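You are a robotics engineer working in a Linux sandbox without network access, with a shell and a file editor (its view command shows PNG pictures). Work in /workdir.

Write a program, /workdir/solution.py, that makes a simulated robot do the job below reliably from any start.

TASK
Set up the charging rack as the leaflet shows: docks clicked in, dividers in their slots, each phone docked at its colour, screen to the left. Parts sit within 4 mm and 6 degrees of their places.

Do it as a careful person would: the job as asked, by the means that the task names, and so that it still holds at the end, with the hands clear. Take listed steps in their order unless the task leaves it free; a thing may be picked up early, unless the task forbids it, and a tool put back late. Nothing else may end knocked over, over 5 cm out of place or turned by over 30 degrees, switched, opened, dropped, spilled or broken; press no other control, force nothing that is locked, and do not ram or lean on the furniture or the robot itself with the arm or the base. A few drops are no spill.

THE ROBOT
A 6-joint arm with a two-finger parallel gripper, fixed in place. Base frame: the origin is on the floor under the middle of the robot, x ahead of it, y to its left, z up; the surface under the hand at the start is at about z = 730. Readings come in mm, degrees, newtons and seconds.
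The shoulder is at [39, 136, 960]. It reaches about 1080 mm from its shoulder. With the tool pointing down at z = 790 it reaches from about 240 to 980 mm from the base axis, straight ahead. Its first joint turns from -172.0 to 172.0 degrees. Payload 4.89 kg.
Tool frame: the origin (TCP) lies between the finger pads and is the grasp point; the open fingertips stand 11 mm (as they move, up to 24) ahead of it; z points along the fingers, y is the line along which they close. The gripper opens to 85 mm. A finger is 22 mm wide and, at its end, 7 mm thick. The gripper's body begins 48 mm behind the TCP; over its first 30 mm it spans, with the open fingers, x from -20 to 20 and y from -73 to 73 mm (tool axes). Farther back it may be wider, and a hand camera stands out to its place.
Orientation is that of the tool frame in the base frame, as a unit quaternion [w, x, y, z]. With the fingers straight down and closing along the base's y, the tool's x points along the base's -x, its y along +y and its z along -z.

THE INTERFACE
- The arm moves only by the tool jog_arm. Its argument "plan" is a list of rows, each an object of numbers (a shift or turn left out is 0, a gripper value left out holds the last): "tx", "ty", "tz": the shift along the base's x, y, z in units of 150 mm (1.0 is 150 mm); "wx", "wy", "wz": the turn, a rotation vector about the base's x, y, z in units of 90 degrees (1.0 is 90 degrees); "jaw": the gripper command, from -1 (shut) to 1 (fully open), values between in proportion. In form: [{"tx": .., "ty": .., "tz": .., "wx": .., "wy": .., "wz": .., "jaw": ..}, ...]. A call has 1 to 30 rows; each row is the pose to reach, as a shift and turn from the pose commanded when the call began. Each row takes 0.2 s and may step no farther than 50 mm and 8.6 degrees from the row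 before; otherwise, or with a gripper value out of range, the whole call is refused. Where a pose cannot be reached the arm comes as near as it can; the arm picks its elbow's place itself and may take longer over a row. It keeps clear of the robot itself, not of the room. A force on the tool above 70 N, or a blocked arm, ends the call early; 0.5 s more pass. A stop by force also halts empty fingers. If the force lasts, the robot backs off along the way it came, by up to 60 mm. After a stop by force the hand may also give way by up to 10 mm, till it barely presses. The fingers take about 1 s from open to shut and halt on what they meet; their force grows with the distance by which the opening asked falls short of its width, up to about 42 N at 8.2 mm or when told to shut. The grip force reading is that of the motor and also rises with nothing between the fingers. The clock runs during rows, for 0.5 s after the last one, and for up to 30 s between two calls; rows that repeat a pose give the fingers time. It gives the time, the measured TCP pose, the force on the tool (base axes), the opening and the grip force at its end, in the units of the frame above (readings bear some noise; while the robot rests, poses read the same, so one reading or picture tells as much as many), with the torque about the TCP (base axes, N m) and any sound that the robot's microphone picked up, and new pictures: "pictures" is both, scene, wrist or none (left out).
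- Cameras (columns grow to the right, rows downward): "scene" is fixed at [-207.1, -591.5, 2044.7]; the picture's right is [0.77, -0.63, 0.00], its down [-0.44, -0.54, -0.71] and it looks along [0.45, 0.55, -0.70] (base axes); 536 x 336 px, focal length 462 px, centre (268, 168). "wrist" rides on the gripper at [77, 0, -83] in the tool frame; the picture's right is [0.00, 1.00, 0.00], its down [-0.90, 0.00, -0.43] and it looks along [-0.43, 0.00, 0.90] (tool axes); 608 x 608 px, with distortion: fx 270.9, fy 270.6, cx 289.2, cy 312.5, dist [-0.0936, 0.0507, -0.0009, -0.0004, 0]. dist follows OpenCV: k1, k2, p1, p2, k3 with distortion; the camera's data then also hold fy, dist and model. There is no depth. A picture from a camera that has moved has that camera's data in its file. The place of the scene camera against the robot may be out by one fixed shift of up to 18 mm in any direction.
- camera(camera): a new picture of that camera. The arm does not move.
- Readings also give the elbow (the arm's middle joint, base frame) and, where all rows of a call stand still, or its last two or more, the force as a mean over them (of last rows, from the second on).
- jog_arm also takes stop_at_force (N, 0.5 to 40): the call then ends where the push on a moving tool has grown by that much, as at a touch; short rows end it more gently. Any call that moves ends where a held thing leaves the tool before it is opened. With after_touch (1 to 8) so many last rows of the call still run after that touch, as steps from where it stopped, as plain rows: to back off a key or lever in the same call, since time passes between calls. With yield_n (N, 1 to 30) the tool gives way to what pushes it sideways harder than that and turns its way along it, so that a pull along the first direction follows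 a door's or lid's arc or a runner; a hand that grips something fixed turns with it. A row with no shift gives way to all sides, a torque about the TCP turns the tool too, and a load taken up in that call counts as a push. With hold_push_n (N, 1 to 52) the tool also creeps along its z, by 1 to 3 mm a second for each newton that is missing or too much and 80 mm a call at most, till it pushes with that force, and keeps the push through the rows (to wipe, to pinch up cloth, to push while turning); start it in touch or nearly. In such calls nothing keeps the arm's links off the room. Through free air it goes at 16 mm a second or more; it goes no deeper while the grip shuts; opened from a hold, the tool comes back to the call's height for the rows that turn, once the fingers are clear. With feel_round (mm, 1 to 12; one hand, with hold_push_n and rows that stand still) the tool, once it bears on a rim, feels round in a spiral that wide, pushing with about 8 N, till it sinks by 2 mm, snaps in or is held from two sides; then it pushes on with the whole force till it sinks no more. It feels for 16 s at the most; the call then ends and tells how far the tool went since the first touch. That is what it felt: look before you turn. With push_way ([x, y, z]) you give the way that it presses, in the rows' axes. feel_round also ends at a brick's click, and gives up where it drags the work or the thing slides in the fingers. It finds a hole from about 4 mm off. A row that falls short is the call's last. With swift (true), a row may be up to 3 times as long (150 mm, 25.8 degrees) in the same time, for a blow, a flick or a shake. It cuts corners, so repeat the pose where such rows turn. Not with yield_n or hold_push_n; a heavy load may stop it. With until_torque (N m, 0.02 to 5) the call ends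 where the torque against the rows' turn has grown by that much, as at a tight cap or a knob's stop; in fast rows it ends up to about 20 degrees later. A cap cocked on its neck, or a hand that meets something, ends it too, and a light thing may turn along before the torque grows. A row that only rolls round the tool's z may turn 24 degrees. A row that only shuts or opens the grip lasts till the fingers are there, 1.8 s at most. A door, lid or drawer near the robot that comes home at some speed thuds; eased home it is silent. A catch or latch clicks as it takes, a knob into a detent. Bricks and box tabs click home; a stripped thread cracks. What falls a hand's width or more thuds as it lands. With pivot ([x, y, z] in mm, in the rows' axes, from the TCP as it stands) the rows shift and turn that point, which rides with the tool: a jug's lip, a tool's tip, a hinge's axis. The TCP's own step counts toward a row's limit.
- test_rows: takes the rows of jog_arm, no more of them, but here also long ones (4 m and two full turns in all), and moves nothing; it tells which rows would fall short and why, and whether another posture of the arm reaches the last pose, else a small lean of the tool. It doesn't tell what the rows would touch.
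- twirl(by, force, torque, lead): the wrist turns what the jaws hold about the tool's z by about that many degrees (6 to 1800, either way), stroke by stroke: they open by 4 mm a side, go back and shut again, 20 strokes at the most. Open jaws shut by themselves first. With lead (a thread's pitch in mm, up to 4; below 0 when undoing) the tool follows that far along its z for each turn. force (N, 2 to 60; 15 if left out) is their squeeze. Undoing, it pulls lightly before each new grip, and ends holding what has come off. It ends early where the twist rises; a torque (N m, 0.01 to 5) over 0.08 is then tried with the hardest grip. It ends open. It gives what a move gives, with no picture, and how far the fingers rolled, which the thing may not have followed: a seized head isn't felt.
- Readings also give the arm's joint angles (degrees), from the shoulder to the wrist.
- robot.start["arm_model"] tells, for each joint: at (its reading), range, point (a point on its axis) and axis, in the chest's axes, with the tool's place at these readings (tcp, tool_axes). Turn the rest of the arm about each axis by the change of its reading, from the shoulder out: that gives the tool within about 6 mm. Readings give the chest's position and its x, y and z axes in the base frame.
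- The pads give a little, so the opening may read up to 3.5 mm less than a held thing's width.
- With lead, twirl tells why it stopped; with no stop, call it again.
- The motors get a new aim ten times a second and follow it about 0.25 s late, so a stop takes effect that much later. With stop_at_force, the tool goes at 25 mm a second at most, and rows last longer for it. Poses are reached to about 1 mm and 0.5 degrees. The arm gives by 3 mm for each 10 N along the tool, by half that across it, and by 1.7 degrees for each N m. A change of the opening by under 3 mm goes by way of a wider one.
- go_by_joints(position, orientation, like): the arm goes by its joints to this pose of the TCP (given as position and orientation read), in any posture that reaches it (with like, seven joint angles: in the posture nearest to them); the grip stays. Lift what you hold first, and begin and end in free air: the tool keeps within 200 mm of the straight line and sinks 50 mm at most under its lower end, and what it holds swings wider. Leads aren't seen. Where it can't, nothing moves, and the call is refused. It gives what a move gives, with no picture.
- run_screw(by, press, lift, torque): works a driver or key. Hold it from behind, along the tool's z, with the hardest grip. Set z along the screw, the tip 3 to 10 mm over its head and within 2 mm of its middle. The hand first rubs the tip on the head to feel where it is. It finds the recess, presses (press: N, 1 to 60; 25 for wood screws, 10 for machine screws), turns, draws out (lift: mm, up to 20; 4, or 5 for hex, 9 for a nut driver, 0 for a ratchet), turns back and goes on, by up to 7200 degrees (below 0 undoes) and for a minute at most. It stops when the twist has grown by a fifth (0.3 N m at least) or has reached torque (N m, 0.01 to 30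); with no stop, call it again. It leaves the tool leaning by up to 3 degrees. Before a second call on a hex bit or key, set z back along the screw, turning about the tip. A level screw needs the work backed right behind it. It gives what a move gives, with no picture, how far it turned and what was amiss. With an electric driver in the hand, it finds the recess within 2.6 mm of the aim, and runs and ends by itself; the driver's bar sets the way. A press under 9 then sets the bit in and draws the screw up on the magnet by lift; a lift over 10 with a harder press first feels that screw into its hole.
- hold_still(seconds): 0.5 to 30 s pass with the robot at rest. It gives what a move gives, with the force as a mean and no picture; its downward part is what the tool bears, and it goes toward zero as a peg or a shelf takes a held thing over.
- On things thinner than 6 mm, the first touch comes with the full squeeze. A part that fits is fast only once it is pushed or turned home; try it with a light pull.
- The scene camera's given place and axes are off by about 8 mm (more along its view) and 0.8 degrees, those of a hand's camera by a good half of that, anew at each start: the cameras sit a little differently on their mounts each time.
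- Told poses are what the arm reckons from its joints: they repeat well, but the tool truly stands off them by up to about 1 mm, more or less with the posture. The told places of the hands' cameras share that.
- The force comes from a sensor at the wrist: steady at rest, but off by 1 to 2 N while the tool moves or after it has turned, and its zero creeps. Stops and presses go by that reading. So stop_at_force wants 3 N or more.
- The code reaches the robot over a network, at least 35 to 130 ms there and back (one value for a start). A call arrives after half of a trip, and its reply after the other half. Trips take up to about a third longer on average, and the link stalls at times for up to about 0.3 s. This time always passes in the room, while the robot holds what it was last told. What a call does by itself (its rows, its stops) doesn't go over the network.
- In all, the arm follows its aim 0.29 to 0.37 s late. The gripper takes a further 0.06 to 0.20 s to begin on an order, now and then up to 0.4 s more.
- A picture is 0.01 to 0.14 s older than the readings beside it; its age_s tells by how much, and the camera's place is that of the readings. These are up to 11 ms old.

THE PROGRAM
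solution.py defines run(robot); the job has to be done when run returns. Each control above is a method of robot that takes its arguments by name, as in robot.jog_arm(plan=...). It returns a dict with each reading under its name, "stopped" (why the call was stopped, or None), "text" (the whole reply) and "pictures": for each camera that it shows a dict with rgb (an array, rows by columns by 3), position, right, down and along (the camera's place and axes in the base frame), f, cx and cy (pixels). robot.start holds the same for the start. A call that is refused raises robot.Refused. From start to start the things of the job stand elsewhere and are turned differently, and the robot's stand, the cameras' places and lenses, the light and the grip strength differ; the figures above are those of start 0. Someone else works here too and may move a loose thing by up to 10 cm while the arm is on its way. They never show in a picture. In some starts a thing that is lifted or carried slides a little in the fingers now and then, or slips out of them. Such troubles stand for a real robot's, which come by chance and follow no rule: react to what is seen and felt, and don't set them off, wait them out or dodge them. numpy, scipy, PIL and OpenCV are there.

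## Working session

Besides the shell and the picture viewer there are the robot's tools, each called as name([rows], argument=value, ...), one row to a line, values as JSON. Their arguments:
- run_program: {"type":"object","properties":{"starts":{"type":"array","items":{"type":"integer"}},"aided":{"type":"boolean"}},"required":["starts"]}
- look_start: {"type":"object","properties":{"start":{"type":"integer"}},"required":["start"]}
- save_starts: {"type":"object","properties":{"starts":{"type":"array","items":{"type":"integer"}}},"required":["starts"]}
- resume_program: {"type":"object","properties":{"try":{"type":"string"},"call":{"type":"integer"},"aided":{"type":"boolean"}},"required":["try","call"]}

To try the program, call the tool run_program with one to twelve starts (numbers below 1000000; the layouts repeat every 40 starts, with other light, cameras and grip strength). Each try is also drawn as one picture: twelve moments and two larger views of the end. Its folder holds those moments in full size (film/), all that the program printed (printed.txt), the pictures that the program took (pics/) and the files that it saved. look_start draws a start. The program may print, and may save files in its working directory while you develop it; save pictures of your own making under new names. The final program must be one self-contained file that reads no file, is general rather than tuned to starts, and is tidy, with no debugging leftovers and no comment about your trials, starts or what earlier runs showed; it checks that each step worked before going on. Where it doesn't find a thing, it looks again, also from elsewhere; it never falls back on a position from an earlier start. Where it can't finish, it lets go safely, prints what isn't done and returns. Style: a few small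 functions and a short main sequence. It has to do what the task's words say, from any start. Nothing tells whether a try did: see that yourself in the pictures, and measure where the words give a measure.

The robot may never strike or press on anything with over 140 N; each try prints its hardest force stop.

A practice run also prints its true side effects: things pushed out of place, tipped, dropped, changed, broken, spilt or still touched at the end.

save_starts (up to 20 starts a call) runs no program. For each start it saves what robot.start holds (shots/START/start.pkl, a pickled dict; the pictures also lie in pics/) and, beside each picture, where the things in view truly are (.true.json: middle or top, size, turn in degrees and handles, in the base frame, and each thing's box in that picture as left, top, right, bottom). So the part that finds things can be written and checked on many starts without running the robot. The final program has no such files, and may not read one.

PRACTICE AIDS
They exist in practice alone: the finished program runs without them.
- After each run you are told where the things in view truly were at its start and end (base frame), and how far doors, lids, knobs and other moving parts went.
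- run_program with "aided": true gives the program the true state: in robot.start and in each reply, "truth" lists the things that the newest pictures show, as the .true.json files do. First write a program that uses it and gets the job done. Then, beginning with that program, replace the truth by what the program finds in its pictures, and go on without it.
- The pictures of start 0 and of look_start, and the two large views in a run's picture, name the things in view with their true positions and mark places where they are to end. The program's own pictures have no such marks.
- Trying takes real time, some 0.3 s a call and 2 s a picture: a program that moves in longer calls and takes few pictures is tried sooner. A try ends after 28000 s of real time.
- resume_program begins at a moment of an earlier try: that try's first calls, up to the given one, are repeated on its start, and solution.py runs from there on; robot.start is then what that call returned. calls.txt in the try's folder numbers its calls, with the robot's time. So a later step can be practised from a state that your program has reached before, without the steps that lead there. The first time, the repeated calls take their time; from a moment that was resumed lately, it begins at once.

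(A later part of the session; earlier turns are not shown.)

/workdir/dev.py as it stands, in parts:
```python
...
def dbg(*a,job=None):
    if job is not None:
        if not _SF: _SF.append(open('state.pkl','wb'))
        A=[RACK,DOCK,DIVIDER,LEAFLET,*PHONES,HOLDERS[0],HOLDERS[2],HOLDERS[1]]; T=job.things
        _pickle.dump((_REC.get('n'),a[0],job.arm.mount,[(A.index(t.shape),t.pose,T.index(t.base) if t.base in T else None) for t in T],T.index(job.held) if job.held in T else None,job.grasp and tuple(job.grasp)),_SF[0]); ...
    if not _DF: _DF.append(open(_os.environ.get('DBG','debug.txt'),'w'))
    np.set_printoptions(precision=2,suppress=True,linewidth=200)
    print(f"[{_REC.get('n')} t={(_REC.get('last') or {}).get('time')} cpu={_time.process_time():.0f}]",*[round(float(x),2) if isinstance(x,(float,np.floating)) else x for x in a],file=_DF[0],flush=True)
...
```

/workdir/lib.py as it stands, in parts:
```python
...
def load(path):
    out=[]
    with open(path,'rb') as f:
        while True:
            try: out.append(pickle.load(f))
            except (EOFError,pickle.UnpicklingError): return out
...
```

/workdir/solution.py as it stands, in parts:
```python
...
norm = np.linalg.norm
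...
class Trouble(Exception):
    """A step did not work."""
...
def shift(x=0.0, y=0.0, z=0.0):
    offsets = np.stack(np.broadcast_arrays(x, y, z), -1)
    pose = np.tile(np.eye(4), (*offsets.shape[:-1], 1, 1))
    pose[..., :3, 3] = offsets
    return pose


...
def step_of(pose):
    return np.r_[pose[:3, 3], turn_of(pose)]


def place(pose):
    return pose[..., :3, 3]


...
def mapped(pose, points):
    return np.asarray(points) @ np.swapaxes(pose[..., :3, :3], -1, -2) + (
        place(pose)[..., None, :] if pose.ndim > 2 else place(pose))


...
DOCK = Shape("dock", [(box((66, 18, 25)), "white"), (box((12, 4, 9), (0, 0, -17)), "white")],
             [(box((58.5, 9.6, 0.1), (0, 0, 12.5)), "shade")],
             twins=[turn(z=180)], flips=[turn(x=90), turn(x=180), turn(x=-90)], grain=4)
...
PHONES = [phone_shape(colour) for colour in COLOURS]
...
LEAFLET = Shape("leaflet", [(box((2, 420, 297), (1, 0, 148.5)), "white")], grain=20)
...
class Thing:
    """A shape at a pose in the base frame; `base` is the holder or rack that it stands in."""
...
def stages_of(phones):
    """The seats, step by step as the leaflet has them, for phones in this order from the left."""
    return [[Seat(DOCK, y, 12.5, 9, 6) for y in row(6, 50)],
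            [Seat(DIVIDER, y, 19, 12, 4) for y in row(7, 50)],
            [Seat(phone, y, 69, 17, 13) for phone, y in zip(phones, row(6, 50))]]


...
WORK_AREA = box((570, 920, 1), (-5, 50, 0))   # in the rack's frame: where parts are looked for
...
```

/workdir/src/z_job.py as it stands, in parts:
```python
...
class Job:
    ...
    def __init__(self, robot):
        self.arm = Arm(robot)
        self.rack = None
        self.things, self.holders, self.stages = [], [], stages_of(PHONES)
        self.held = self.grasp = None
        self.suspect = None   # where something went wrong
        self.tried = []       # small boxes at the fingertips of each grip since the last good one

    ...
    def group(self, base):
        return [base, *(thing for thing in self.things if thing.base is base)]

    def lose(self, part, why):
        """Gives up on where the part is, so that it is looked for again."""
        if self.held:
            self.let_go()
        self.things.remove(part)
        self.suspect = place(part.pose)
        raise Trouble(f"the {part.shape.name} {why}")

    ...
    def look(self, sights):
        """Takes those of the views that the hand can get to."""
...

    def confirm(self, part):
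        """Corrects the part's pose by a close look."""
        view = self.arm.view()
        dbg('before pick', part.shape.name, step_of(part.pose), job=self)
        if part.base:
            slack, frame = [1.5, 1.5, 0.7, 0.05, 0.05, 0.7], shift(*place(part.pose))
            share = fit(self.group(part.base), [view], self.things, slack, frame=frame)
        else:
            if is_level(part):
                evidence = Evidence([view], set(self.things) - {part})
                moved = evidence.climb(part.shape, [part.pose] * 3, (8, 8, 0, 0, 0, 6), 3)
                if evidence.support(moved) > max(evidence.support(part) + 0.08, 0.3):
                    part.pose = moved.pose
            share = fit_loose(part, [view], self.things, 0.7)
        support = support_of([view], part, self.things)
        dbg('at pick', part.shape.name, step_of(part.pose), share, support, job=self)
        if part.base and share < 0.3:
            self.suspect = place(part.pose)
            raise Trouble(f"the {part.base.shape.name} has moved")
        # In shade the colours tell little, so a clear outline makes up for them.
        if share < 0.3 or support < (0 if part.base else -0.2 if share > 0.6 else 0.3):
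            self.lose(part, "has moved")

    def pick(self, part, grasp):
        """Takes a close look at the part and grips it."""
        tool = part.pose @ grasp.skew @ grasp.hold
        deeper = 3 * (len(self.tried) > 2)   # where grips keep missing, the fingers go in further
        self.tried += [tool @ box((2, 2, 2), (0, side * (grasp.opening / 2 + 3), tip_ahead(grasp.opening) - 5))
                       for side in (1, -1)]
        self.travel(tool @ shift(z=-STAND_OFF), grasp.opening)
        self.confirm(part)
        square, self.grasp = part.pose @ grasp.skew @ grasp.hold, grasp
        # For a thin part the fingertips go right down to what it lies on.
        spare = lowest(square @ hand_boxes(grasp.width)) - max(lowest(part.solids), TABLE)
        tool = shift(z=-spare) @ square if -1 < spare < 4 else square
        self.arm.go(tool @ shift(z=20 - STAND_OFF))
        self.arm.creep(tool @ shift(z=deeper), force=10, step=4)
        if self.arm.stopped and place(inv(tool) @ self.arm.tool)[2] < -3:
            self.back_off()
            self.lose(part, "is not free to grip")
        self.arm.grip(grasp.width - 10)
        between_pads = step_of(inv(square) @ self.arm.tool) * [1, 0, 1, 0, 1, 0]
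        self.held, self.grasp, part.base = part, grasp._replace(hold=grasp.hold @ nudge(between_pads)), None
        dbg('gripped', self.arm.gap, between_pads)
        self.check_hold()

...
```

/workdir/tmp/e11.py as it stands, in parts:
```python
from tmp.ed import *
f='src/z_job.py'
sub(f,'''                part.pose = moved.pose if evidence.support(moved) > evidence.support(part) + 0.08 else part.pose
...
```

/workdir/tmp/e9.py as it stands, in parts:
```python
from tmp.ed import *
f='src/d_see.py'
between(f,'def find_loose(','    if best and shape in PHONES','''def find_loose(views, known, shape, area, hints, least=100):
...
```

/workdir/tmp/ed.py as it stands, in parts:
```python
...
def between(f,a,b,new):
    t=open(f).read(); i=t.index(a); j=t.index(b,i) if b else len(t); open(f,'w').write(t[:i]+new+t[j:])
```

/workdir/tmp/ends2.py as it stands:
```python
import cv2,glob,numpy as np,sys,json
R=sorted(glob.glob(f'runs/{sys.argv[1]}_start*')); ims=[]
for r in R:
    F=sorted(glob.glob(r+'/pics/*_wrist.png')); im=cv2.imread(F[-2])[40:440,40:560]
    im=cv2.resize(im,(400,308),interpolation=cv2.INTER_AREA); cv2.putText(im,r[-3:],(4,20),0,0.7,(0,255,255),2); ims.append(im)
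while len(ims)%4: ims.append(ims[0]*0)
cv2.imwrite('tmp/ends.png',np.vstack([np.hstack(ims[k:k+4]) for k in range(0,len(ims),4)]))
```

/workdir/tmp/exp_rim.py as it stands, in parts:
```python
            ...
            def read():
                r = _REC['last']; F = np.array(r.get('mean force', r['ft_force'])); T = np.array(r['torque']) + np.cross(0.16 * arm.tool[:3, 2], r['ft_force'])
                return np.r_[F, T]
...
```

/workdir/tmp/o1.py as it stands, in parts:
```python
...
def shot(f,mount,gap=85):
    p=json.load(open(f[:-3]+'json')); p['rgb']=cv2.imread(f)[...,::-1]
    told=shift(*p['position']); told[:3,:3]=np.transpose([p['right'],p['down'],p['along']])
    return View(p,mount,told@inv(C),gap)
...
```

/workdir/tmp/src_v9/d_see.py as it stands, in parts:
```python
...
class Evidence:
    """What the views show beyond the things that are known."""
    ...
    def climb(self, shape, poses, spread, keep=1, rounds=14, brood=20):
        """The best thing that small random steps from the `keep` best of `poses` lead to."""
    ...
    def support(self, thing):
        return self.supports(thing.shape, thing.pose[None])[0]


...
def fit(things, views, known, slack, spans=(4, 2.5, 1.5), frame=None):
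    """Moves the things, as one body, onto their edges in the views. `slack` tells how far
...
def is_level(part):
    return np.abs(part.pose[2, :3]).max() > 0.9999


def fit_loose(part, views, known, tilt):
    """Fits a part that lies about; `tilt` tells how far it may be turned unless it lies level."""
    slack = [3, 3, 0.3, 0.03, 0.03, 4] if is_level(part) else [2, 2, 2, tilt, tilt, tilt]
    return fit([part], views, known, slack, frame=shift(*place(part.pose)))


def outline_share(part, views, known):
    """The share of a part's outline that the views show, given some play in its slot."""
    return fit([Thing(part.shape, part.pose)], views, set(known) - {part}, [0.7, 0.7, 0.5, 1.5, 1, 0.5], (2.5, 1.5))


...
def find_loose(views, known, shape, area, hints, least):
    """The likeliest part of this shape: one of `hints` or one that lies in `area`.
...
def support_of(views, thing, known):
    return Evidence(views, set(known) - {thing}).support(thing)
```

View /workdir/tmp/m477.png

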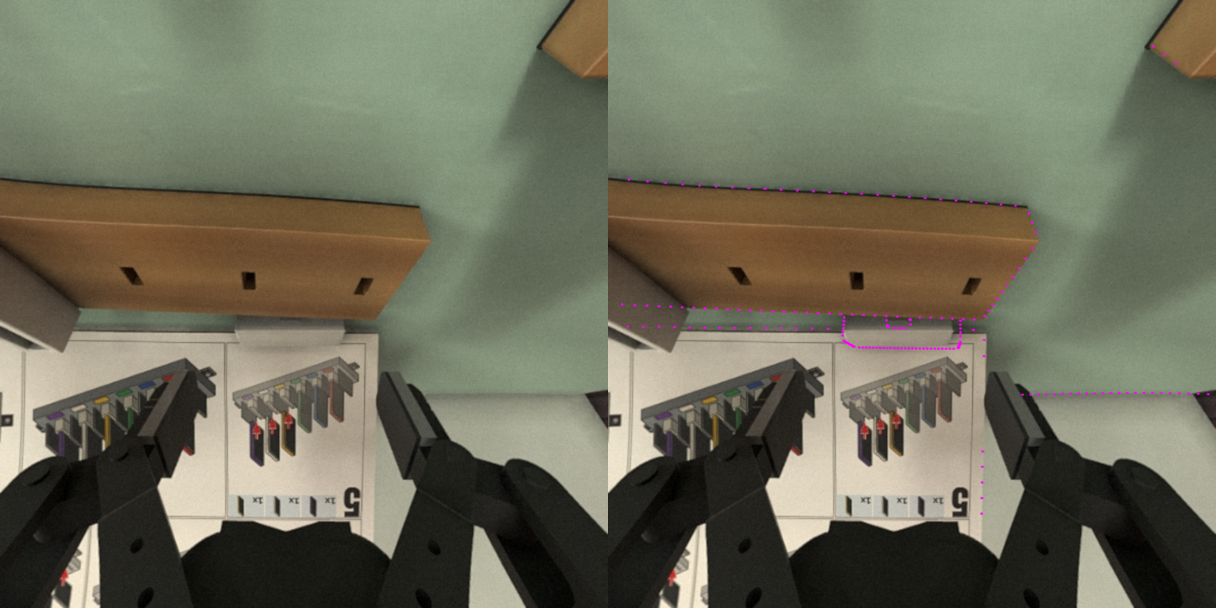

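```bash
cd /workdir && cat > tmp/e12.py <<'E'
from tmp.ed import *
f='src/z_job.py'
between(f,'    def confirm(self, part):','    def pick(self, part, grasp):','''    def confirm(self, part):
        """Corrects the part's pose by a close look."""
        view = self.arm.view()
        dbg('before pick', part.shape.name, step_of(part.pose), job=self)
        if part.base:
            slack, frame = [1.5, 1.5, 0.7, 0.05, 0.05, 0.7], shift(*place(part.pose))
            if fit(self.group(part.base), [view], self.things, slack, frame=frame) < 0.3:
                self.suspect = place(part.pose)
                raise Trouble(f"the {part.base.shape.name} has moved")
            plain = support_of([view], part, self.things) >= 0
        else:
            plain = follow_loose(part, view, self.things)
        dbg('at pick', part.shape.name, step_of(part.pose), plain, job=self)
        if not plain:
            # Where the wider views have found it in the same place again, this one need only not deny it.
            found_again = any(norm(place(part.pose) - spot) < 8 for spot in self.doubted)
            self.doubted.append(place(part.pose))
            if not found_again or support_of([view], part, self.things) < -0.2:
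                self.lose(part, "is not plain to see where it was")

''')
sub(f,'''        self.tried = []       # small''','''        self.doubted = []     # places at which a close look did not show the part
        self.tried = []       # small''')
sub('src/d_see.py','def outline_share(','''def follow_loose(part, view, known):
    """Moves a part that lies about to where a close view shows it; tells whether the view does so plainly."""
    evidence, believed = Evidence([view], set(known) - {part}), part.pose
    if is_level(part):
        moved = evidence.climb(part.shape, [part.pose] * 3, (8, 8, 0, 0, 0, 6), 3)
        if evidence.support(moved) > max(evidence.support(part) + 0.08, 0.3):
            part.pose = moved.pose
    share = fit_loose(part, [view], known, 0.7)
    # In shade the colours tell little, so a clear outline makes up for them.
    plain = share >= 0.3 and evidence.support(part) >= (-0.2 if share > 0.6 else 0.3)
    part.pose = part.pose if plain else believed
    return plain


def outline_share(''')
E
./py tmp/e12.py && python build.py final && python tmp/unused.py; grep -n "dbg\|truth" solution.py; awk 'length>120' solution.py; python -c "import ast;ast.parse(open('solution.py').read())"; cp solution.py tmp/final_v10.py; rm -rf tmp/src_v10; cp -r src tmp/src_v10
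cat > tmp/o6.py <<'E'
from tmp.o1 import *
rows,mount,F=pickle.load(open('tmp/sv_477.pkl','rb')); T=[Thing(ALL[k],p) for k,p,b in rows]
for t,(k,p,b) in zip(T,rows): t.base=None if b is None else T[b]
print([step_of(t.pose).round(1).tolist() for t in T if t.shape is LEAFLET])
docks=[t for t in T if t.shape is DOCK]
T=[t for t in T if t.shape is not DOCK or (t.base and t.pose[1,3]<470)]
T+=[Thing(DOCK,T[0].pose@s.spot,T[0]) for s in stages_of(PHONES)[0][:3]]
for a in map(int,sys.argv[1:]):
    views=[shot(f,mount) for f in F[a:a+9]]
    q=find_loose(views,T,DOCK,T[0].pose@WORK_AREA,[],600); c=mapped(q.pose,(q.shape.corners.min(0)+q.shape.corners.max(0))/2)
    print(a,'dock',place(q.pose),'middle',c,q.pose[2,:3],q.pose[:3,0],'support',support_of(views,q,T))
    view=shot(F[a+9],mount,75); print('   plain',follow_loose(q,view,T+[q]),place(q.pose),support_of([view],q,T+[q]))
E
(./py tmp/o6.py 17 > tmp/r1.txt 2>&1 & ./py tmp/o6.py 27 > tmp/r2.txt 2>&1; wait); cat tmp/r1.txt tmp/r2.txt
```

```text
1498 lines
unused def run
angles {'x', 'y'}
[[923.1, 430.3, 730.0, -0.1, 28.0, 0.4], [923.3, -97.8, 730.0, 1.5, 28.0, -6.2], [1131.4, 832.1, 730.0, -0.6, 28.0, 2.3]]
17 dock [901.12 576.64 738.89] middle [896.62 576.56 738.89] [ 0. -1.  0.] [ 0.02 -1.    0.  ] support 0.9622453406846613
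   plain False [901.12 576.64 738.89] 0.7952619780064278
[[923.1, 430.3, 730.0, -0.1, 28.0, 0.4], [923.3, -97.8, 730.0, 1.5, 28.0, -6.2], [1131.4, 832.1, 730.0, -0.6, 28.0, 2.3]]
27 dock [901.25 576.59 738.88] middle [896.75 576.51 738.88] [ 0. -1. -0.] [ 0.02 -1.    0.  ] support 0.9669139717046579
   plain False [901.25 576.59 738.88] 0.7900228560078147
```

run_program(starts=[477,517])

```text
start 477: the program ran to its end; ended at 1484 s after 498 calls; force stops 0; side effects: none; picture: runs/030_start477/film.png
truly, at the start (base frame, mm): black divider middle [579.0, 100.0, 766.0], turned 15.0 degrees; black divider middle [610.0, 108.0, 766.0], turned 15.0 degrees; black divider middle [641.0, 116.0, 766.0], turned 15.0 degrees; black divider middle [672.0, 124.0, 766.0], turned 15.0 degrees; black divider middle [703.0, 132.0, 766.0], turned 15.0 degrees; black divider middle [734.0, 140.0, 766.0], turned 15.0 degrees; black divider middle [765.0, 148.0, 766.0], turned 15.0 degrees; small red phone middle [674.0, 680.0, 796.0], turned -5.0 degrees; small blue phone middle [548.0, 692.0, 796.0], turned -5.0 degrees; small green phone middle [757.0, 672.0, 796.0], turned -5.0 degrees; small yellow phone middle [590.0, 688.0, 796.0], turned -5.0 degrees; small white phone middle [715.0, 676.0, 796.0], turned -5.0 degrees; small purple phone middle [632.0, 684.0, 796.0], turned -5.0 degrees; white dock middle [789.0, 584.0, 747.0], turned 158.0 degrees; white dock middle [897.0, 577.0, 739.0], turned 1.0 degrees; white dock middle [837.0, 509.0, 756.0], turned -94.0 degrees
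truly, at the end (base frame, mm): black divider middle [680.0, 269.0, 770.0], turned 90.0 degrees; black divider middle [680.0, 319.0, 770.0], turned 90.0 degrees; black divider middle [680.0, 370.0, 770.0], turned 90.0 degrees; black divider middle [680.0, 419.0, 770.0], turned 90.0 degrees; black divider middle [680.0, 470.0, 770.0], turned 90.0 degrees; black divider middle [680.0, 521.0, 770.0], turned 90.0 degrees; black divider middle [680.0, 570.0, 770.0], turned 90.0 degrees; small red phone middle [680.0, 545.0, 820.0], turned -90.0 degrees; small blue phone middle [680.0, 495.0, 820.0], turned -90.0 degrees; small green phone middle [680.0, 445.0, 820.0], turned -90.0 degrees; small yellow phone middle [680.0, 395.0, 820.0], turned -90.0 degrees; small white phone middle [680.0, 345.0, 820.0], turned -90.0 degrees; small purple phone middle [680.0, 295.0, 820.0], turned -90.0 degrees; white dock middle [680.0, 545.0, 759.0], turned 90.0 degrees; white dock middle [680.0, 395.0, 759.0], turned 90.0 degrees; white dock middle [680.0, 445.0, 759.0], turned -90.0 degrees
Looking again: the dock is not plain to see where it was
Looking again: the dock does not go in
The rack is set up.

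start 517: the program ran to its end; ended at 1175 s after 420 calls; force stops 0; side effects: none; picture: runs/030_start517/film.png
truly, at the start (base frame, mm): black divider middle [579.0, 100.0, 766.0], turned 15.0 degrees; black divider middle [610.0, 108.0, 766.0], turned 15.0 degrees; black divider middle [641.0, 116.0, 766.0], turned 15.0 degrees; black divider middle [672.0, 124.0, 766.0], turned 15.0 degrees; black divider middle [703.0, 132.0, 766.0], turned 15.0 degrees; black divider middle [734.0, 140.0, 766.0], turned 15.0 degrees; black divider middle [765.0, 148.0, 766.0], turned 15.0 degrees; small red phone middle [674.0, 680.0, 796.0], turned -5.0 degrees; small blue phone middle [548.0, 692.0, 796.0], turned -5.0 degrees; small green phone middle [757.0, 672.0, 796.0], turned -5.0 degrees; small yellow phone middle [590.0, 688.0, 796.0], turned -5.0 degrees; small white phone middle [715.0, 676.0, 796.0], turned -5.0 degrees; small purple phone middle [632.0, 684.0, 796.0], turned -5.0 degrees; white dock middle [789.0, 584.0, 747.0], turned 158.0 degrees; white dock middle [897.0, 577.0, 739.0], turned 1.0 degrees; white dock middle [837.0, 509.0, 756.0], turned -94.0 degrees
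truly, at the end (base frame, mm): black divider middle [680.0, 269.0, 770.0], turned 90.0 degrees; black divider middle [680.0, 319.0, 770.0], turned 90.0 degrees; black divider middle [680.0, 370.0, 770.0], turned 90.0 degrees; black divider middle [680.0, 419.0, 770.0], turned 90.0 degrees; black divider middle [680.0, 469.0, 770.0], turned 90.0 degrees; black divider middle [680.0, 520.0, 770.0], turned 90.0 degrees; black divider middle [680.0, 570.0, 770.0], turned 90.0 degrees; small red phone middle [680.0, 545.0, 820.0], turned -90.0 degrees; small blue phone middle [680.0, 495.0, 820.0], turned -90.0 degrees; small green phone middle [680.0, 445.0, 820.0], turned -90.0 degrees; small yellow phone middle [680.0, 395.0, 820.0], turned -90.0 degrees; small white phone middle [680.0, 345.0, 820.0], turned -90.0 degrees; small purple phone middle [680.0, 295.0, 820.0], turned -90.0 degrees; white dock middle [680.0, 545.0, 759.0], turned 90.0 degrees; white dock middle [680.0, 395.0, 759.0], turned 90.0 degrees; white dock middle [680.0, 445.0, 759.0], turned -90.0 degrees
The rack is set up.
```

```bash
cd /workdir && ls -l --time-style=full-iso tmp/final_v10.py runs/030_start*/printed.txt runs/030_start*/solution.py runs/029_start{462,479}/printed.txt tmp/final_v9.py | awk '{print $7,$9}'; cmp solution.py tmp/final_v10.py && echo same; uptime
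```

```text
02:24:11.518752651 runs/029_start462/printed.txt
02:19:54.218764206 runs/029_start479/printed.txt
03:03:45.546646036 runs/030_start477/printed.txt
02:39:21.272243979 runs/030_start477/solution.py
02:57:31.446662836 runs/030_start517/printed.txt
02:39:21.287520272 runs/030_start517/solution.py
02:36:48.103903297 tmp/final_v10.py
01:52:56.504836692 tmp/final_v9.py
same
 03:05:40 up 22:33,  0 users,  load average: 0.13, 0.17, 0.49
```

run_program(starts=[521,523,527,530,534,542,546,551,555,558])

```text
start 521: the program ran to its end; ended at 1258 s after 471 calls; force stops 0; side effects: none; picture: runs/031_start521/film.png
truly, at the start (base frame, mm): black divider middle [470.0, -94.0, 766.0], turned 14.0 degrees; black divider middle [501.0, -87.0, 766.0], turned 14.0 degrees; black divider middle [532.0, -79.0, 766.0], turned 14.0 degrees; black divider middle [563.0, -72.0, 766.0], turned 14.0 degrees; black divider middle [594.0, -64.0, 766.0], turned 14.0 degrees; black divider middle [625.0, -56.0, 766.0], turned 14.0 degrees; black divider middle [656.0, -49.0, 766.0], turned 14.0 degrees; small red phone middle [582.0, 530.0, 796.0], turned -5.0 degrees; small blue phone middle [457.0, 540.0, 796.0], turned -5.0 degrees; small green phone middle [666.0, 523.0, 796.0], turned -5.0 degrees; small yellow phone middle [499.0, 536.0, 796.0], turned -5.0 degrees; small white phone middle [624.0, 526.0, 796.0], turned -5.0 degrees; small purple phone middle [541.0, 533.0, 796.0], turned -5.0 degrees; white dock middle [621.0, 437.0, 747.0], turned 83.0 degrees; white dock middle [701.0, 290.0, 756.0], turned -100.0 degrees; white dock middle [692.0, 241.0, 756.0], turned -100.0 degrees
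truly, at the end (base frame, mm): black divider middle [580.0, 71.0, 770.0], turned 90.0 degrees; black divider middle [580.0, 120.0, 770.0], turned 90.0 degrees; black divider middle [580.0, 169.0, 770.0], turned 90.0 degrees; black divider middle [580.0, 221.0, 770.0], turned 90.0 degrees; black divider middle [580.0, 270.0, 770.0], turned 90.0 degrees; black divider middle [580.0, 320.0, 770.0], turned 90.0 degrees; black divider middle [580.0, 370.0, 770.0], turned 90.0 degrees; small red phone middle [580.0, 345.0, 820.0], turned -90.0 degrees; small blue phone middle [580.0, 295.0, 820.0], turned -90.0 degrees; small green phone middle [580.0, 245.0, 820.0], turned -90.0 degrees; small yellow phone middle [580.0, 195.0, 820.0], turned -90.0 degrees; small white phone middle [580.0, 145.0, 820.0], turned -90.0 degrees; small purple phone middle [580.0, 95.0, 820.0], turned -90.0 degrees; white dock middle [580.0, 345.0, 759.0], turned 90.0 degrees; white dock middle [580.0, 295.0, 759.0], turned -90.0 degrees; white dock middle [580.0, 245.0, 759.0], turned 90.0 degrees
Looking again: the dock is not in the fingers
Looking again: the dock is not in the fingers
The rack is set up.

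start 523: the program ran to its end; ended at 1170 s after 413 calls; force stops 0; side effects: none; picture: runs/031_start523/film.png
truly, at the start (base frame, mm): black divider middle [682.0, 46.0, 766.0], turned 26.0 degrees; black divider middle [711.0, 60.0, 766.0], turned 26.0 degrees; black divider middle [740.0, 74.0, 766.0], turned 26.0 degrees; black divider middle [769.0, 88.0, 766.0], turned 26.0 degrees; black divider middle [797.0, 102.0, 766.0], turned 26.0 degrees; black divider middle [826.0, 116.0, 766.0], turned 26.0 degrees; black divider middle [855.0, 130.0, 766.0], turned 26.0 degrees; small red phone middle [699.0, 689.0, 796.0], turned -5.0 degrees; small blue phone middle [573.0, 699.0, 796.0], turned -5.0 degrees; small green phone middle [782.0, 682.0, 796.0], turned -5.0 degrees; small yellow phone middle [615.0, 696.0, 796.0], turned -5.0 degrees; small white phone middle [741.0, 685.0, 796.0], turned -5.0 degrees; small purple phone middle [657.0, 692.0, 796.0], turned -5.0 degrees; white dock middle [815.0, 592.0, 747.0], turned -4.0 degrees; white dock middle [786.0, 480.0, 756.0], turned -91.0 degrees; white dock middle [785.0, 430.0, 756.0], turned -91.0 degrees
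truly, at the end (base frame, mm): black divider middle [680.0, 220.0, 770.0], turned 90.0 degrees; black divider middle [680.0, 270.0, 770.0], turned 90.0 degrees; black divider middle [680.0, 319.0, 770.0], turned 90.0 degrees; black divider middle [680.0, 369.0, 770.0], turned 90.0 degrees; black divider middle [680.0, 420.0, 770.0], turned 90.0 degrees; black divider middle [680.0, 469.0, 770.0], turned 90.0 degrees; black divider middle [680.0, 519.0, 770.0], turned 90.0 degrees; small red phone middle [680.0, 495.0, 820.0], turned -90.0 degrees; small blue phone middle [680.0, 445.0, 820.0], turned -90.0 degrees; small green phone middle [680.0, 395.0, 820.0], turned -90.0 degrees; small yellow phone middle [680.0, 345.0, 820.0], turned -90.0 degrees; small white phone middle [680.0, 295.0, 820.0], turned -90.0 degrees; small purple phone middle [680.0, 245.0, 820.0], turned -90.0 degrees; white dock middle [680.0, 495.0, 759.0], turned -90.0 degrees; white dock middle [680.0, 395.0, 759.0], turned -90.0 degrees; white dock middle [680.0, 345.0, 759.0], turned -90.0 degrees
The rack is set up.

start 527: the program ran to its end; ended at 1107 s after 409 calls; force stops 0; side effects: none; picture: runs/031_start527/film.png
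truly, at the start (base frame, mm): black divider middle [490.0, -29.0, 766.0], turned 2.0 degrees; black divider middle [522.0, -28.0, 766.0], turned 2.0 degrees; black divider middle [554.0, -27.0, 766.0], turned 2.0 degrees; black divider middle [586.0, -27.0, 766.0], turned 2.0 degrees; black divider middle [618.0, -26.0, 766.0], turned 2.0 degrees; black divider middle [650.0, -25.0, 766.0], turned 2.0 degrees; black divider middle [681.0, -24.0, 766.0], turned 2.0 degrees; small red phone middle [693.0, 570.0, 796.0], turned 6.0 degrees; small blue phone middle [568.0, 557.0, 796.0], turned 6.0 degrees; small green phone middle [776.0, 580.0, 796.0], turned 6.0 degrees; small yellow phone middle [609.0, 561.0, 796.0], turned 6.0 degrees; small white phone middle [735.0, 575.0, 796.0], turned 6.0 degrees; small purple phone middle [651.0, 566.0, 796.0], turned 6.0 degrees; white dock middle [744.0, 477.0, 747.0], turned 57.0 degrees; white dock middle [710.0, 306.0, 756.0], turned -86.0 degrees; white dock middle [714.0, 256.0, 756.0], turned -86.0 degrees
truly, at the end (base frame, mm): black divider middle [580.0, 120.0, 770.0], turned 90.0 degrees; black divider middle [580.0, 169.0, 770.0], turned 90.0 degrees; black divider middle [580.0, 220.0, 770.0], turned 90.0 degrees; black divider middle [580.0, 270.0, 770.0], turned 90.0 degrees; black divider middle [580.0, 319.0, 770.0], turned 90.0 degrees; black divider middle [580.0, 370.0, 770.0], turned 90.0 degrees; black divider middle [580.0, 419.0, 770.0], turned 90.0 degrees; small red phone middle [580.0, 395.0, 820.0], turned -90.0 degrees; small blue phone middle [580.0, 345.0, 820.0], turned -90.0 degrees; small green phone middle [580.0, 295.0, 820.0], turned -90.0 degrees; small yellow phone middle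 [580.0, 245.0, 820.0], turned -90.0 degrees; small white phone middle [580.0, 195.0, 820.0], turned -90.0 degrees; small purple phone middle [580.0, 145.0, 820.0], turned -90.0 degrees; white dock middle [580.0, 395.0, 759.0], turned 90.0 degrees; white dock middle [580.0, 295.0, 759.0], turned -90.0 degrees; white dock middle [580.0, 245.0, 759.0], turned -90.0 degrees
The rack is set up.

start 530: the program ran to its end; ended at 1142 s after 422 calls; force stops 0; side effects: none; picture: runs/031_start530/film.png
truly, at the start (base frame, mm): black divider middle [660.0, 39.0, 766.0], turned -4.0 degrees; black divider middle [692.0, 37.0, 766.0], turned -4.0 degrees; black divider middle [724.0, 35.0, 766.0], turned -4.0 degrees; black divider middle [756.0, 33.0, 766.0], turned -4.0 degrees; black divider middle [788.0, 30.0, 766.0], turned -4.0 degrees; black divider middle [820.0, 28.0, 766.0], turned -4.0 degrees; black divider middle [852.0, 26.0, 766.0], turned -4.0 degrees; small red phone middle [763.0, 609.0, 796.0], turned -4.0 degrees; small blue phone middle [637.0, 617.0, 796.0], turned -4.0 degrees; small green phone middle [847.0, 604.0, 796.0], turned -4.0 degrees; small yellow phone middle [679.0, 614.0, 796.0], turned -4.0 degrees; small white phone middle [805.0, 606.0, 796.0], turned -4.0 degrees; small purple phone middle [721.0, 612.0, 796.0], turned -4.0 degrees; white dock middle [751.0, 539.0, 739.0], turned -54.0 degrees; white dock middle [792.0, 446.0, 756.0], turned -77.0 degrees; white dock middle [803.0, 397.0, 756.0], turned -77.0 degrees
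truly, at the end (base frame, mm): black divider middle [680.0, 469.0, 770.0], turned 90.0 degrees; black divider middle [680.0, 419.0, 770.0], turned 90.0 degrees; black divider middle [680.0, 369.0, 770.0], turned 90.0 degrees; black divider middle [680.0, 321.0, 770.0], turned 90.0 degrees; black divider middle [680.0, 270.0, 770.0], turned 90.0 degrees; black divider middle [680.0, 219.0, 770.0], turned 90.0 degrees; black divider middle [680.0, 169.0, 770.0], turned 90.0 degrees; small red phone middle [680.0, 445.0, 820.0], turned -90.0 degrees; small blue phone middle [680.0, 395.0, 820.0], turned -90.0 degrees; small green phone middle [680.0, 345.0, 820.0], turned -90.0 degrees; small yellow phone middle [680.0, 295.0, 820.0], turned -90.0 degrees; small white phone middle [680.0, 245.0, 820.0], turned -90.0 degrees; small purple phone middle [680.0, 195.0, 820.0], turned -90.0 degrees; white dock middle [680.0, 445.0, 759.0], turned -90.0 degrees; white dock middle [680.0, 345.0, 759.0], turned -90.0 degrees; white dock middle [680.0, 295.0, 759.0], turned -90.0 degrees
The rack is set up.

start 534: the program ran to its end; ended at 1109 s after 415 calls; force stops 0; side effects: none; picture: runs/031_start534/film.png
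truly, at the start (base frame, mm): black divider middle [437.0, -26.0, 766.0], turned 1.0 degrees; black divider middle [469.0, -26.0, 766.0], turned 1.0 degrees; black divider middle [501.0, -26.0, 766.0], turned 1.0 degrees; black divider middle [533.0, -25.0, 766.0], turned 1.0 degrees; black divider middle [565.0, -25.0, 766.0], turned 1.0 degrees; black divider middle [597.0, -25.0, 766.0], turned 1.0 degrees; black divider middle [629.0, -24.0, 766.0], turned 1.0 degrees; small red phone middle [590.0, 510.0, 796.0], turned -25.0 degrees; small blue phone middle [477.0, 564.0, 796.0], turned -25.0 degrees; small green phone middle [666.0, 474.0, 796.0], turned -25.0 degrees; small yellow phone middle [515.0, 546.0, 796.0], turned -25.0 degrees; small white phone middle [628.0, 492.0, 796.0], turned -25.0 degrees; small purple phone middle [553.0, 528.0, 796.0], turned -25.0 degrees; white dock middle [710.0, 360.0, 756.0], turned -88.0 degrees; white dock middle [711.0, 310.0, 756.0], turned -88.0 degrees; white dock middle [713.0, 260.0, 756.0], turned -88.0 degrees
truly, at the end (base frame, mm): black divider middle [580.0, 120.0, 770.0], turned 90.0 degrees; black divider middle [580.0, 170.0, 770.0], turned 90.0 degrees; black divider middle [580.0, 221.0, 770.0], turned 90.0 degrees; black divider middle [580.0, 270.0, 770.0], turned 90.0 degrees; black divider middle [580.0, 320.0, 770.0], turned 90.0 degrees; black divider middle [580.0, 370.0, 770.0], turned 90.0 degrees; black divider middle [580.0, 419.0, 770.0], turned 90.0 degrees; small red phone middle [580.0, 395.0, 820.0], turned -90.0 degrees; small blue phone middle [580.0, 345.0, 820.0], turned -90.0 degrees; small green phone middle [580.0, 295.0, 820.0], turned -90.0 degrees; small yellow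 phone middle [580.0, 245.0, 820.0], turned -90.0 degrees; small white phone middle [580.0, 195.0, 820.0], turned -90.0 degrees; small purple phone middle [580.0, 145.0, 820.0], turned -90.0 degrees; white dock middle [580.0, 345.0, 759.0], turned -90.0 degrees; white dock middle [580.0, 295.0, 759.0], turned -90.0 degrees; white dock middle [580.0, 245.0, 759.0], turned -90.0 degrees
The rack is set up.

start 542: the program ran to its end; ended at 1138 s after 411 calls; force stops 0; side effects: none; picture: runs/031_start542/film.png
truly, at the start (base frame, mm): black divider middle [667.0, -45.0, 766.0], turned 13.0 degrees; black divider middle [698.0, -37.0, 766.0], turned 13.0 degrees; black divider middle [729.0, -30.0, 766.0], turned 13.0 degrees; black divider middle [760.0, -23.0, 766.0], turned 13.0 degrees; black divider middle [792.0, -15.0, 766.0], turned 13.0 degrees; black divider middle [823.0, -8.0, 766.0], turned 13.0 degrees; black divider middle [854.0, -1.0, 766.0], turned 13.0 degrees; small red phone middle [801.0, 555.0, 796.0], turned 3.0 degrees; small blue phone middle [675.0, 548.0, 796.0], turned 3.0 degrees; small green phone middle [885.0, 559.0, 796.0], turned 3.0 degrees; small yellow phone middle [717.0, 550.0, 796.0], turned 3.0 degrees; small white phone middle [843.0, 557.0, 796.0], turned 3.0 degrees; small purple phone middle [759.0, 553.0, 796.0], turned 3.0 degrees; white dock middle [831.0, 480.0, 747.0], turned 77.0 degrees; white dock middle [791.0, 354.0, 756.0], turned -86.0 degrees; white dock middle [794.0, 304.0, 756.0], turned -86.0 degrees
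truly, at the end (base frame, mm): black divider middle [680.0, 121.0, 770.0], turned 90.0 degrees; black divider middle [680.0, 170.0, 770.0], turned 90.0 degrees; black divider middle [680.0, 219.0, 770.0], turned 90.0 degrees; black divider middle [680.0, 270.0, 770.0], turned 90.0 degrees; black divider middle [680.0, 320.0, 770.0], turned 90.0 degrees; black divider middle [680.0, 369.0, 770.0], turned 90.0 degrees; black divider middle [680.0, 419.0, 770.0], turned 90.0 degrees; small red phone middle [680.0, 395.0, 820.0], turned -90.0 degrees; small blue phone middle [680.0, 345.0, 820.0], turned -90.0 degrees; small green phone middle [680.0, 295.0, 820.0], turned -90.0 degrees; small yellow phone middle [680.0, 245.0, 820.0], turned -90.0 degrees; small white phone middle [680.0, 195.0, 820.0], turned -90.0 degrees; small purple phone middle [680.0, 145.0, 820.0], turned -90.0 degrees; white dock middle [680.0, 395.0, 759.0], turned 90.0 degrees; white dock middle [680.0, 295.0, 759.0], turned -90.0 degrees; white dock middle [680.0, 245.0, 759.0], turned -89.0 degrees
The rack is set up.

start 546: the program ran to its end; ended at 1250 s after 442 calls; force stops 0; side effects: none; picture: runs/031_start546/film.png
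truly, at the start (base frame, mm): black divider middle [687.0, 68.0, 766.0], turned -28.0 degrees; black divider middle [715.0, 53.0, 766.0], turned -28.0 degrees; black divider middle [744.0, 38.0, 766.0], turned -28.0 degrees; black divider middle [772.0, 22.0, 766.0], turned -28.0 degrees; black divider middle [800.0, 7.0, 766.0], turned -28.0 degrees; black divider middle [828.0, -8.0, 766.0], turned -28.0 degrees; black divider middle [856.0, -23.0, 766.0], turned -28.0 degrees; small red phone middle [756.0, 606.0, 796.0], turned -13.0 degrees; small blue phone middle [633.0, 634.0, 796.0], turned -13.0 degrees; small green phone middle [838.0, 587.0, 796.0], turned -13.0 degrees; small yellow phone middle [674.0, 625.0, 796.0], turned -13.0 degrees; small white phone middle [797.0, 596.0, 796.0], turned -13.0 degrees; small purple phone middle [715.0, 615.0, 796.0], turned -13.0 degrees; white dock middle [775.0, 476.0, 747.0], turned 145.0 degrees; white dock middle [848.0, 392.0, 756.0], turned -84.0 degrees; white dock middle [854.0, 343.0, 756.0], turned -84.0 degrees
truly, at the end (base frame, mm): black divider middle [680.0, 470.0, 770.0], turned 90.0 degrees; black divider middle [680.0, 420.0, 770.0], turned 90.0 degrees; black divider middle [680.0, 370.0, 770.0], turned 90.0 degrees; black divider middle [680.0, 321.0, 770.0], turned 90.0 degrees; black divider middle [680.0, 270.0, 770.0], turned 90.0 degrees; black divider middle [680.0, 219.0, 770.0], turned 90.0 degrees; black divider middle [680.0, 170.0, 770.0], turned 90.0 degrees; small red phone middle [680.0, 445.0, 820.0], turned -90.0 degrees; small blue phone middle [680.0, 395.0, 820.0], turned -90.0 degrees; small green phone middle [680.0, 345.0, 820.0], turned -90.0 degrees; small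 yellow phone middle [680.0, 295.0, 820.0], turned -90.0 degrees; small white phone middle [680.0, 245.0, 820.0], turned -90.0 degrees; small purple phone middle [680.0, 195.0, 820.0], turned -90.0 degrees; white dock middle [680.0, 445.0, 759.0], turned 90.0 degrees; white dock middle [680.0, 395.0, 759.0], turned -90.0 degrees; white dock middle [680.0, 345.0, 759.0], turned -90.0 degrees
Looking again: the dock is stuck
The rack is set up.

start 551: the program ran to its end; ended at 1192 s after 425 calls; force stops 0; side effects: none; picture: runs/031_start551/film.png
truly, at the start (base frame, mm): black divider middle [666.0, 95.0, 766.0], turned 14.0 degrees; black divider middle [698.0, 103.0, 766.0], turned 14.0 degrees; black divider middle [729.0, 110.0, 766.0], turned 14.0 degrees; black divider middle [760.0, 118.0, 766.0], turned 14.0 degrees; black divider middle [791.0, 125.0, 766.0], turned 14.0 degrees; black divider middle [822.0, 133.0, 766.0], turned 14.0 degrees; black divider middle [853.0, 141.0, 766.0], turned 14.0 degrees; small red phone middle [664.0, 691.0, 796.0], turned 25.0 degrees; small blue phone middle [550.0, 638.0, 796.0], turned 25.0 degrees; small green phone middle [740.0, 726.0, 796.0], turned 25.0 degrees; small yellow phone middle [588.0, 655.0, 796.0], turned 25.0 degrees; small white phone middle [702.0, 708.0, 796.0], turned 25.0 degrees; small purple phone middle [626.0, 673.0, 796.0], turned 25.0 degrees; white dock middle [840.0, 612.0, 750.0], turned -162.0 degrees; white dock middle [829.0, 529.0, 756.0], turned -84.0 degrees; white dock middle [835.0, 479.0, 756.0], turned -84.0 degrees
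truly, at the end (base frame, mm): black divider middle [680.0, 269.0, 770.0], turned 90.0 degrees; black divider middle [680.0, 319.0, 770.0], turned 90.0 degrees; black divider middle [680.0, 369.0, 770.0], turned 90.0 degrees; black divider middle [680.0, 419.0, 770.0], turned 90.0 degrees; black divider middle [680.0, 469.0, 770.0], turned 90.0 degrees; black divider middle [680.0, 519.0, 770.0], turned 90.0 degrees; black divider middle [680.0, 570.0, 770.0], turned 90.0 degrees; small red phone middle [680.0, 545.0, 820.0], turned -90.0 degrees; small blue phone middle [680.0, 495.0, 820.0], turned -90.0 degrees; small green phone middle [680.0, 445.0, 820.0], turned -90.0 degrees; small yellow phone middle [680.0, 395.0, 820.0], turned -90.0 degrees; small white phone middle [680.0, 345.0, 820.0], turned -90.0 degrees; small purple phone middle [680.0, 295.0, 820.0], turned -90.0 degrees; white dock middle [680.0, 295.0, 759.0], turned 90.0 degrees; white dock middle [680.0, 495.0, 759.0], turned -90.0 degrees; white dock middle [680.0, 445.0, 759.0], turned -90.0 degrees
The rack is set up.

start 555: the program ran to its end; ended at 1141 s after 413 calls; force stops 0; side effects: none; picture: runs/031_start555/film.png
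truly, at the start (base frame, mm): black divider middle [555.0, -5.0, 766.0], turned -21.0 degrees; black divider middle [584.0, -17.0, 766.0], turned -21.0 degrees; black divider middle [614.0, -29.0, 766.0], turned -21.0 degrees; black divider middle [644.0, -40.0, 766.0], turned -21.0 degrees; black divider middle [674.0, -52.0, 766.0], turned -21.0 degrees; black divider middle [704.0, -63.0, 766.0], turned -21.0 degrees; black divider middle [733.0, -75.0, 766.0], turned -21.0 degrees; small red phone middle [673.0, 557.0, 796.0], turned 20.0 degrees; small blue phone middle [554.0, 515.0, 796.0], turned 20.0 degrees; small green phone middle [752.0, 586.0, 796.0], turned 20.0 degrees; small yellow phone middle [594.0, 529.0, 796.0], turned 20.0 degrees; small white phone middle [712.0, 572.0, 796.0], turned 20.0 degrees; small purple phone middle [633.0, 543.0, 796.0], turned 20.0 degrees; white dock middle [759.0, 439.0, 747.0], turned -90.0 degrees; white dock middle [760.0, 345.0, 756.0], turned -90.0 degrees; white dock middle [760.0, 295.0, 756.0], turned -90.0 degrees
truly, at the end (base frame, mm): black divider middle [630.0, 419.0, 770.0], turned 90.0 degrees; black divider middle [630.0, 370.0, 770.0], turned 90.0 degrees; black divider middle [630.0, 320.0, 770.0], turned 90.0 degrees; black divider middle [630.0, 270.0, 770.0], turned 90.0 degrees; black divider middle [630.0, 220.0, 770.0], turned 90.0 degrees; black divider middle [630.0, 170.0, 770.0], turned 90.0 degrees; black divider middle [630.0, 120.0, 770.0], turned 90.0 degrees; small red phone middle [630.0, 395.0, 820.0], turned -90.0 degrees; small blue phone middle [630.0, 345.0, 820.0], turned -90.0 degrees; small green phone middle [630.0, 295.0, 820.0], turned -90.0 degrees; small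 yellow phone middle [630.0, 245.0, 820.0], turned -90.0 degrees; small white phone middle [630.0, 195.0, 820.0], turned -90.0 degrees; small purple phone middle [630.0, 145.0, 820.0], turned -90.0 degrees; white dock middle [630.0, 395.0, 759.0], turned -90.0 degrees; white dock middle [630.0, 295.0, 759.0], turned -90.0 degrees; white dock middle [630.0, 245.0, 759.0], turned -90.0 degrees
The rack is set up.

start 558: the program ran to its end; ended at 1113 s after 408 calls; force stops 0; side effects: none; picture: runs/031_start558/film.png
truly, at the start (base frame, mm): black divider middle [593.0, 45.0, 766.0], turned 17.0 degrees; black divider middle [624.0, 54.0, 766.0], turned 17.0 degrees; black divider middle [654.0, 64.0, 766.0], turned 17.0 degrees; black divider middle [685.0, 73.0, 766.0], turned 17.0 degrees; black divider middle [715.0, 83.0, 766.0], turned 17.0 degrees; black divider middle [746.0, 92.0, 766.0], turned 17.0 degrees; black divider middle [776.0, 102.0, 766.0], turned 17.0 degrees; small red phone middle [672.0, 630.0, 796.0], turned -23.0 degrees; small blue phone middle [556.0, 679.0, 796.0], turned -23.0 degrees; small green phone middle [750.0, 598.0, 796.0], turned -23.0 degrees; small yellow phone middle [595.0, 663.0, 796.0], turned -23.0 degrees; small white phone middle [711.0, 614.0, 796.0], turned -23.0 degrees; small purple phone middle [634.0, 646.0, 796.0], turned -23.0 degrees; white dock middle [799.0, 521.0, 756.0], turned -94.0 degrees; white dock middle [795.0, 472.0, 756.0], turned -94.0 degrees; white dock middle [792.0, 422.0, 756.0], turned -94.0 degrees
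truly, at the end (base frame, mm): black divider middle [630.0, 220.0, 770.0], turned 90.0 degrees; black divider middle [630.0, 269.0, 770.0], turned 90.0 degrees; black divider middle [630.0, 320.0, 770.0], turned 90.0 degrees; black divider middle [630.0, 370.0, 770.0], turned 90.0 degrees; black divider middle [630.0, 420.0, 770.0], turned 90.0 degrees; black divider middle [630.0, 469.0, 770.0], turned 90.0 degrees; black divider middle [630.0, 521.0, 770.0], turned 90.0 degrees; small red phone middle [630.0, 495.0, 820.0], turned -90.0 degrees; small blue phone middle [630.0, 445.0, 820.0], turned -90.0 degrees; small green phone middle [630.0, 395.0, 820.0], turned -90.0 degrees; small yellow phone middle [630.0, 345.0, 820.0], turned -90.0 degrees; small white phone middle [630.0, 295.0, 820.0], turned -90.0 degrees; small purple phone middle [630.0, 245.0, 820.0], turned -90.0 degrees; white dock middle [630.0, 445.0, 759.0], turned -90.0 degrees; white dock middle [630.0, 395.0, 759.0], turned -90.0 degrees; white dock middle [630.0, 345.0, 759.0], turned -90.0 degrees
The rack is set up.
```

```bash
cd /workdir && cmp solution.py tmp/final_v10.py && echo same; python tmp/ends2.py '03[01]'; for r in 031_start521 031_start546; do echo $r; grep -v "jog_arm$\|camera$" runs/$r/calls.txt | head -5; done
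python - <<'E'
import cv2,glob,numpy as np,json
ims=[]
for r in ('031_start521',):
    F=sorted(glob.glob(f'runs/{r}/pics/*_wrist.png'))[1:]
    L=[l.split() for l in open(f'runs/{r}/calls.txt') if l[0].isdigit()]
    C=[int(l[0]) for l in L if 'camera' in l[-1]]
    for k,(f,c) in enumerate(zip(F,C)):
        nxt=C[k+1]-c if k+1<len(C) else 0
        if nxt>4 and c<220:
            im=cv2.resize(cv2.imread(f),(350,350),interpolation=cv2.INTER_AREA); cv2.putText(im,f'{c} +{nxt}',(4,20),0,0.7,(0,255,255),2); ims.append(im)
ims=ims[:8]
while len(ims)%4: ims.append(ims[0]*0)
cv2.imwrite('tmp/m521.png',np.vstack([np.hstack(ims[k:k+4]) for k in range(0,len(ims),4)]))
E
```

```text
same
031_start521
031_start546
```

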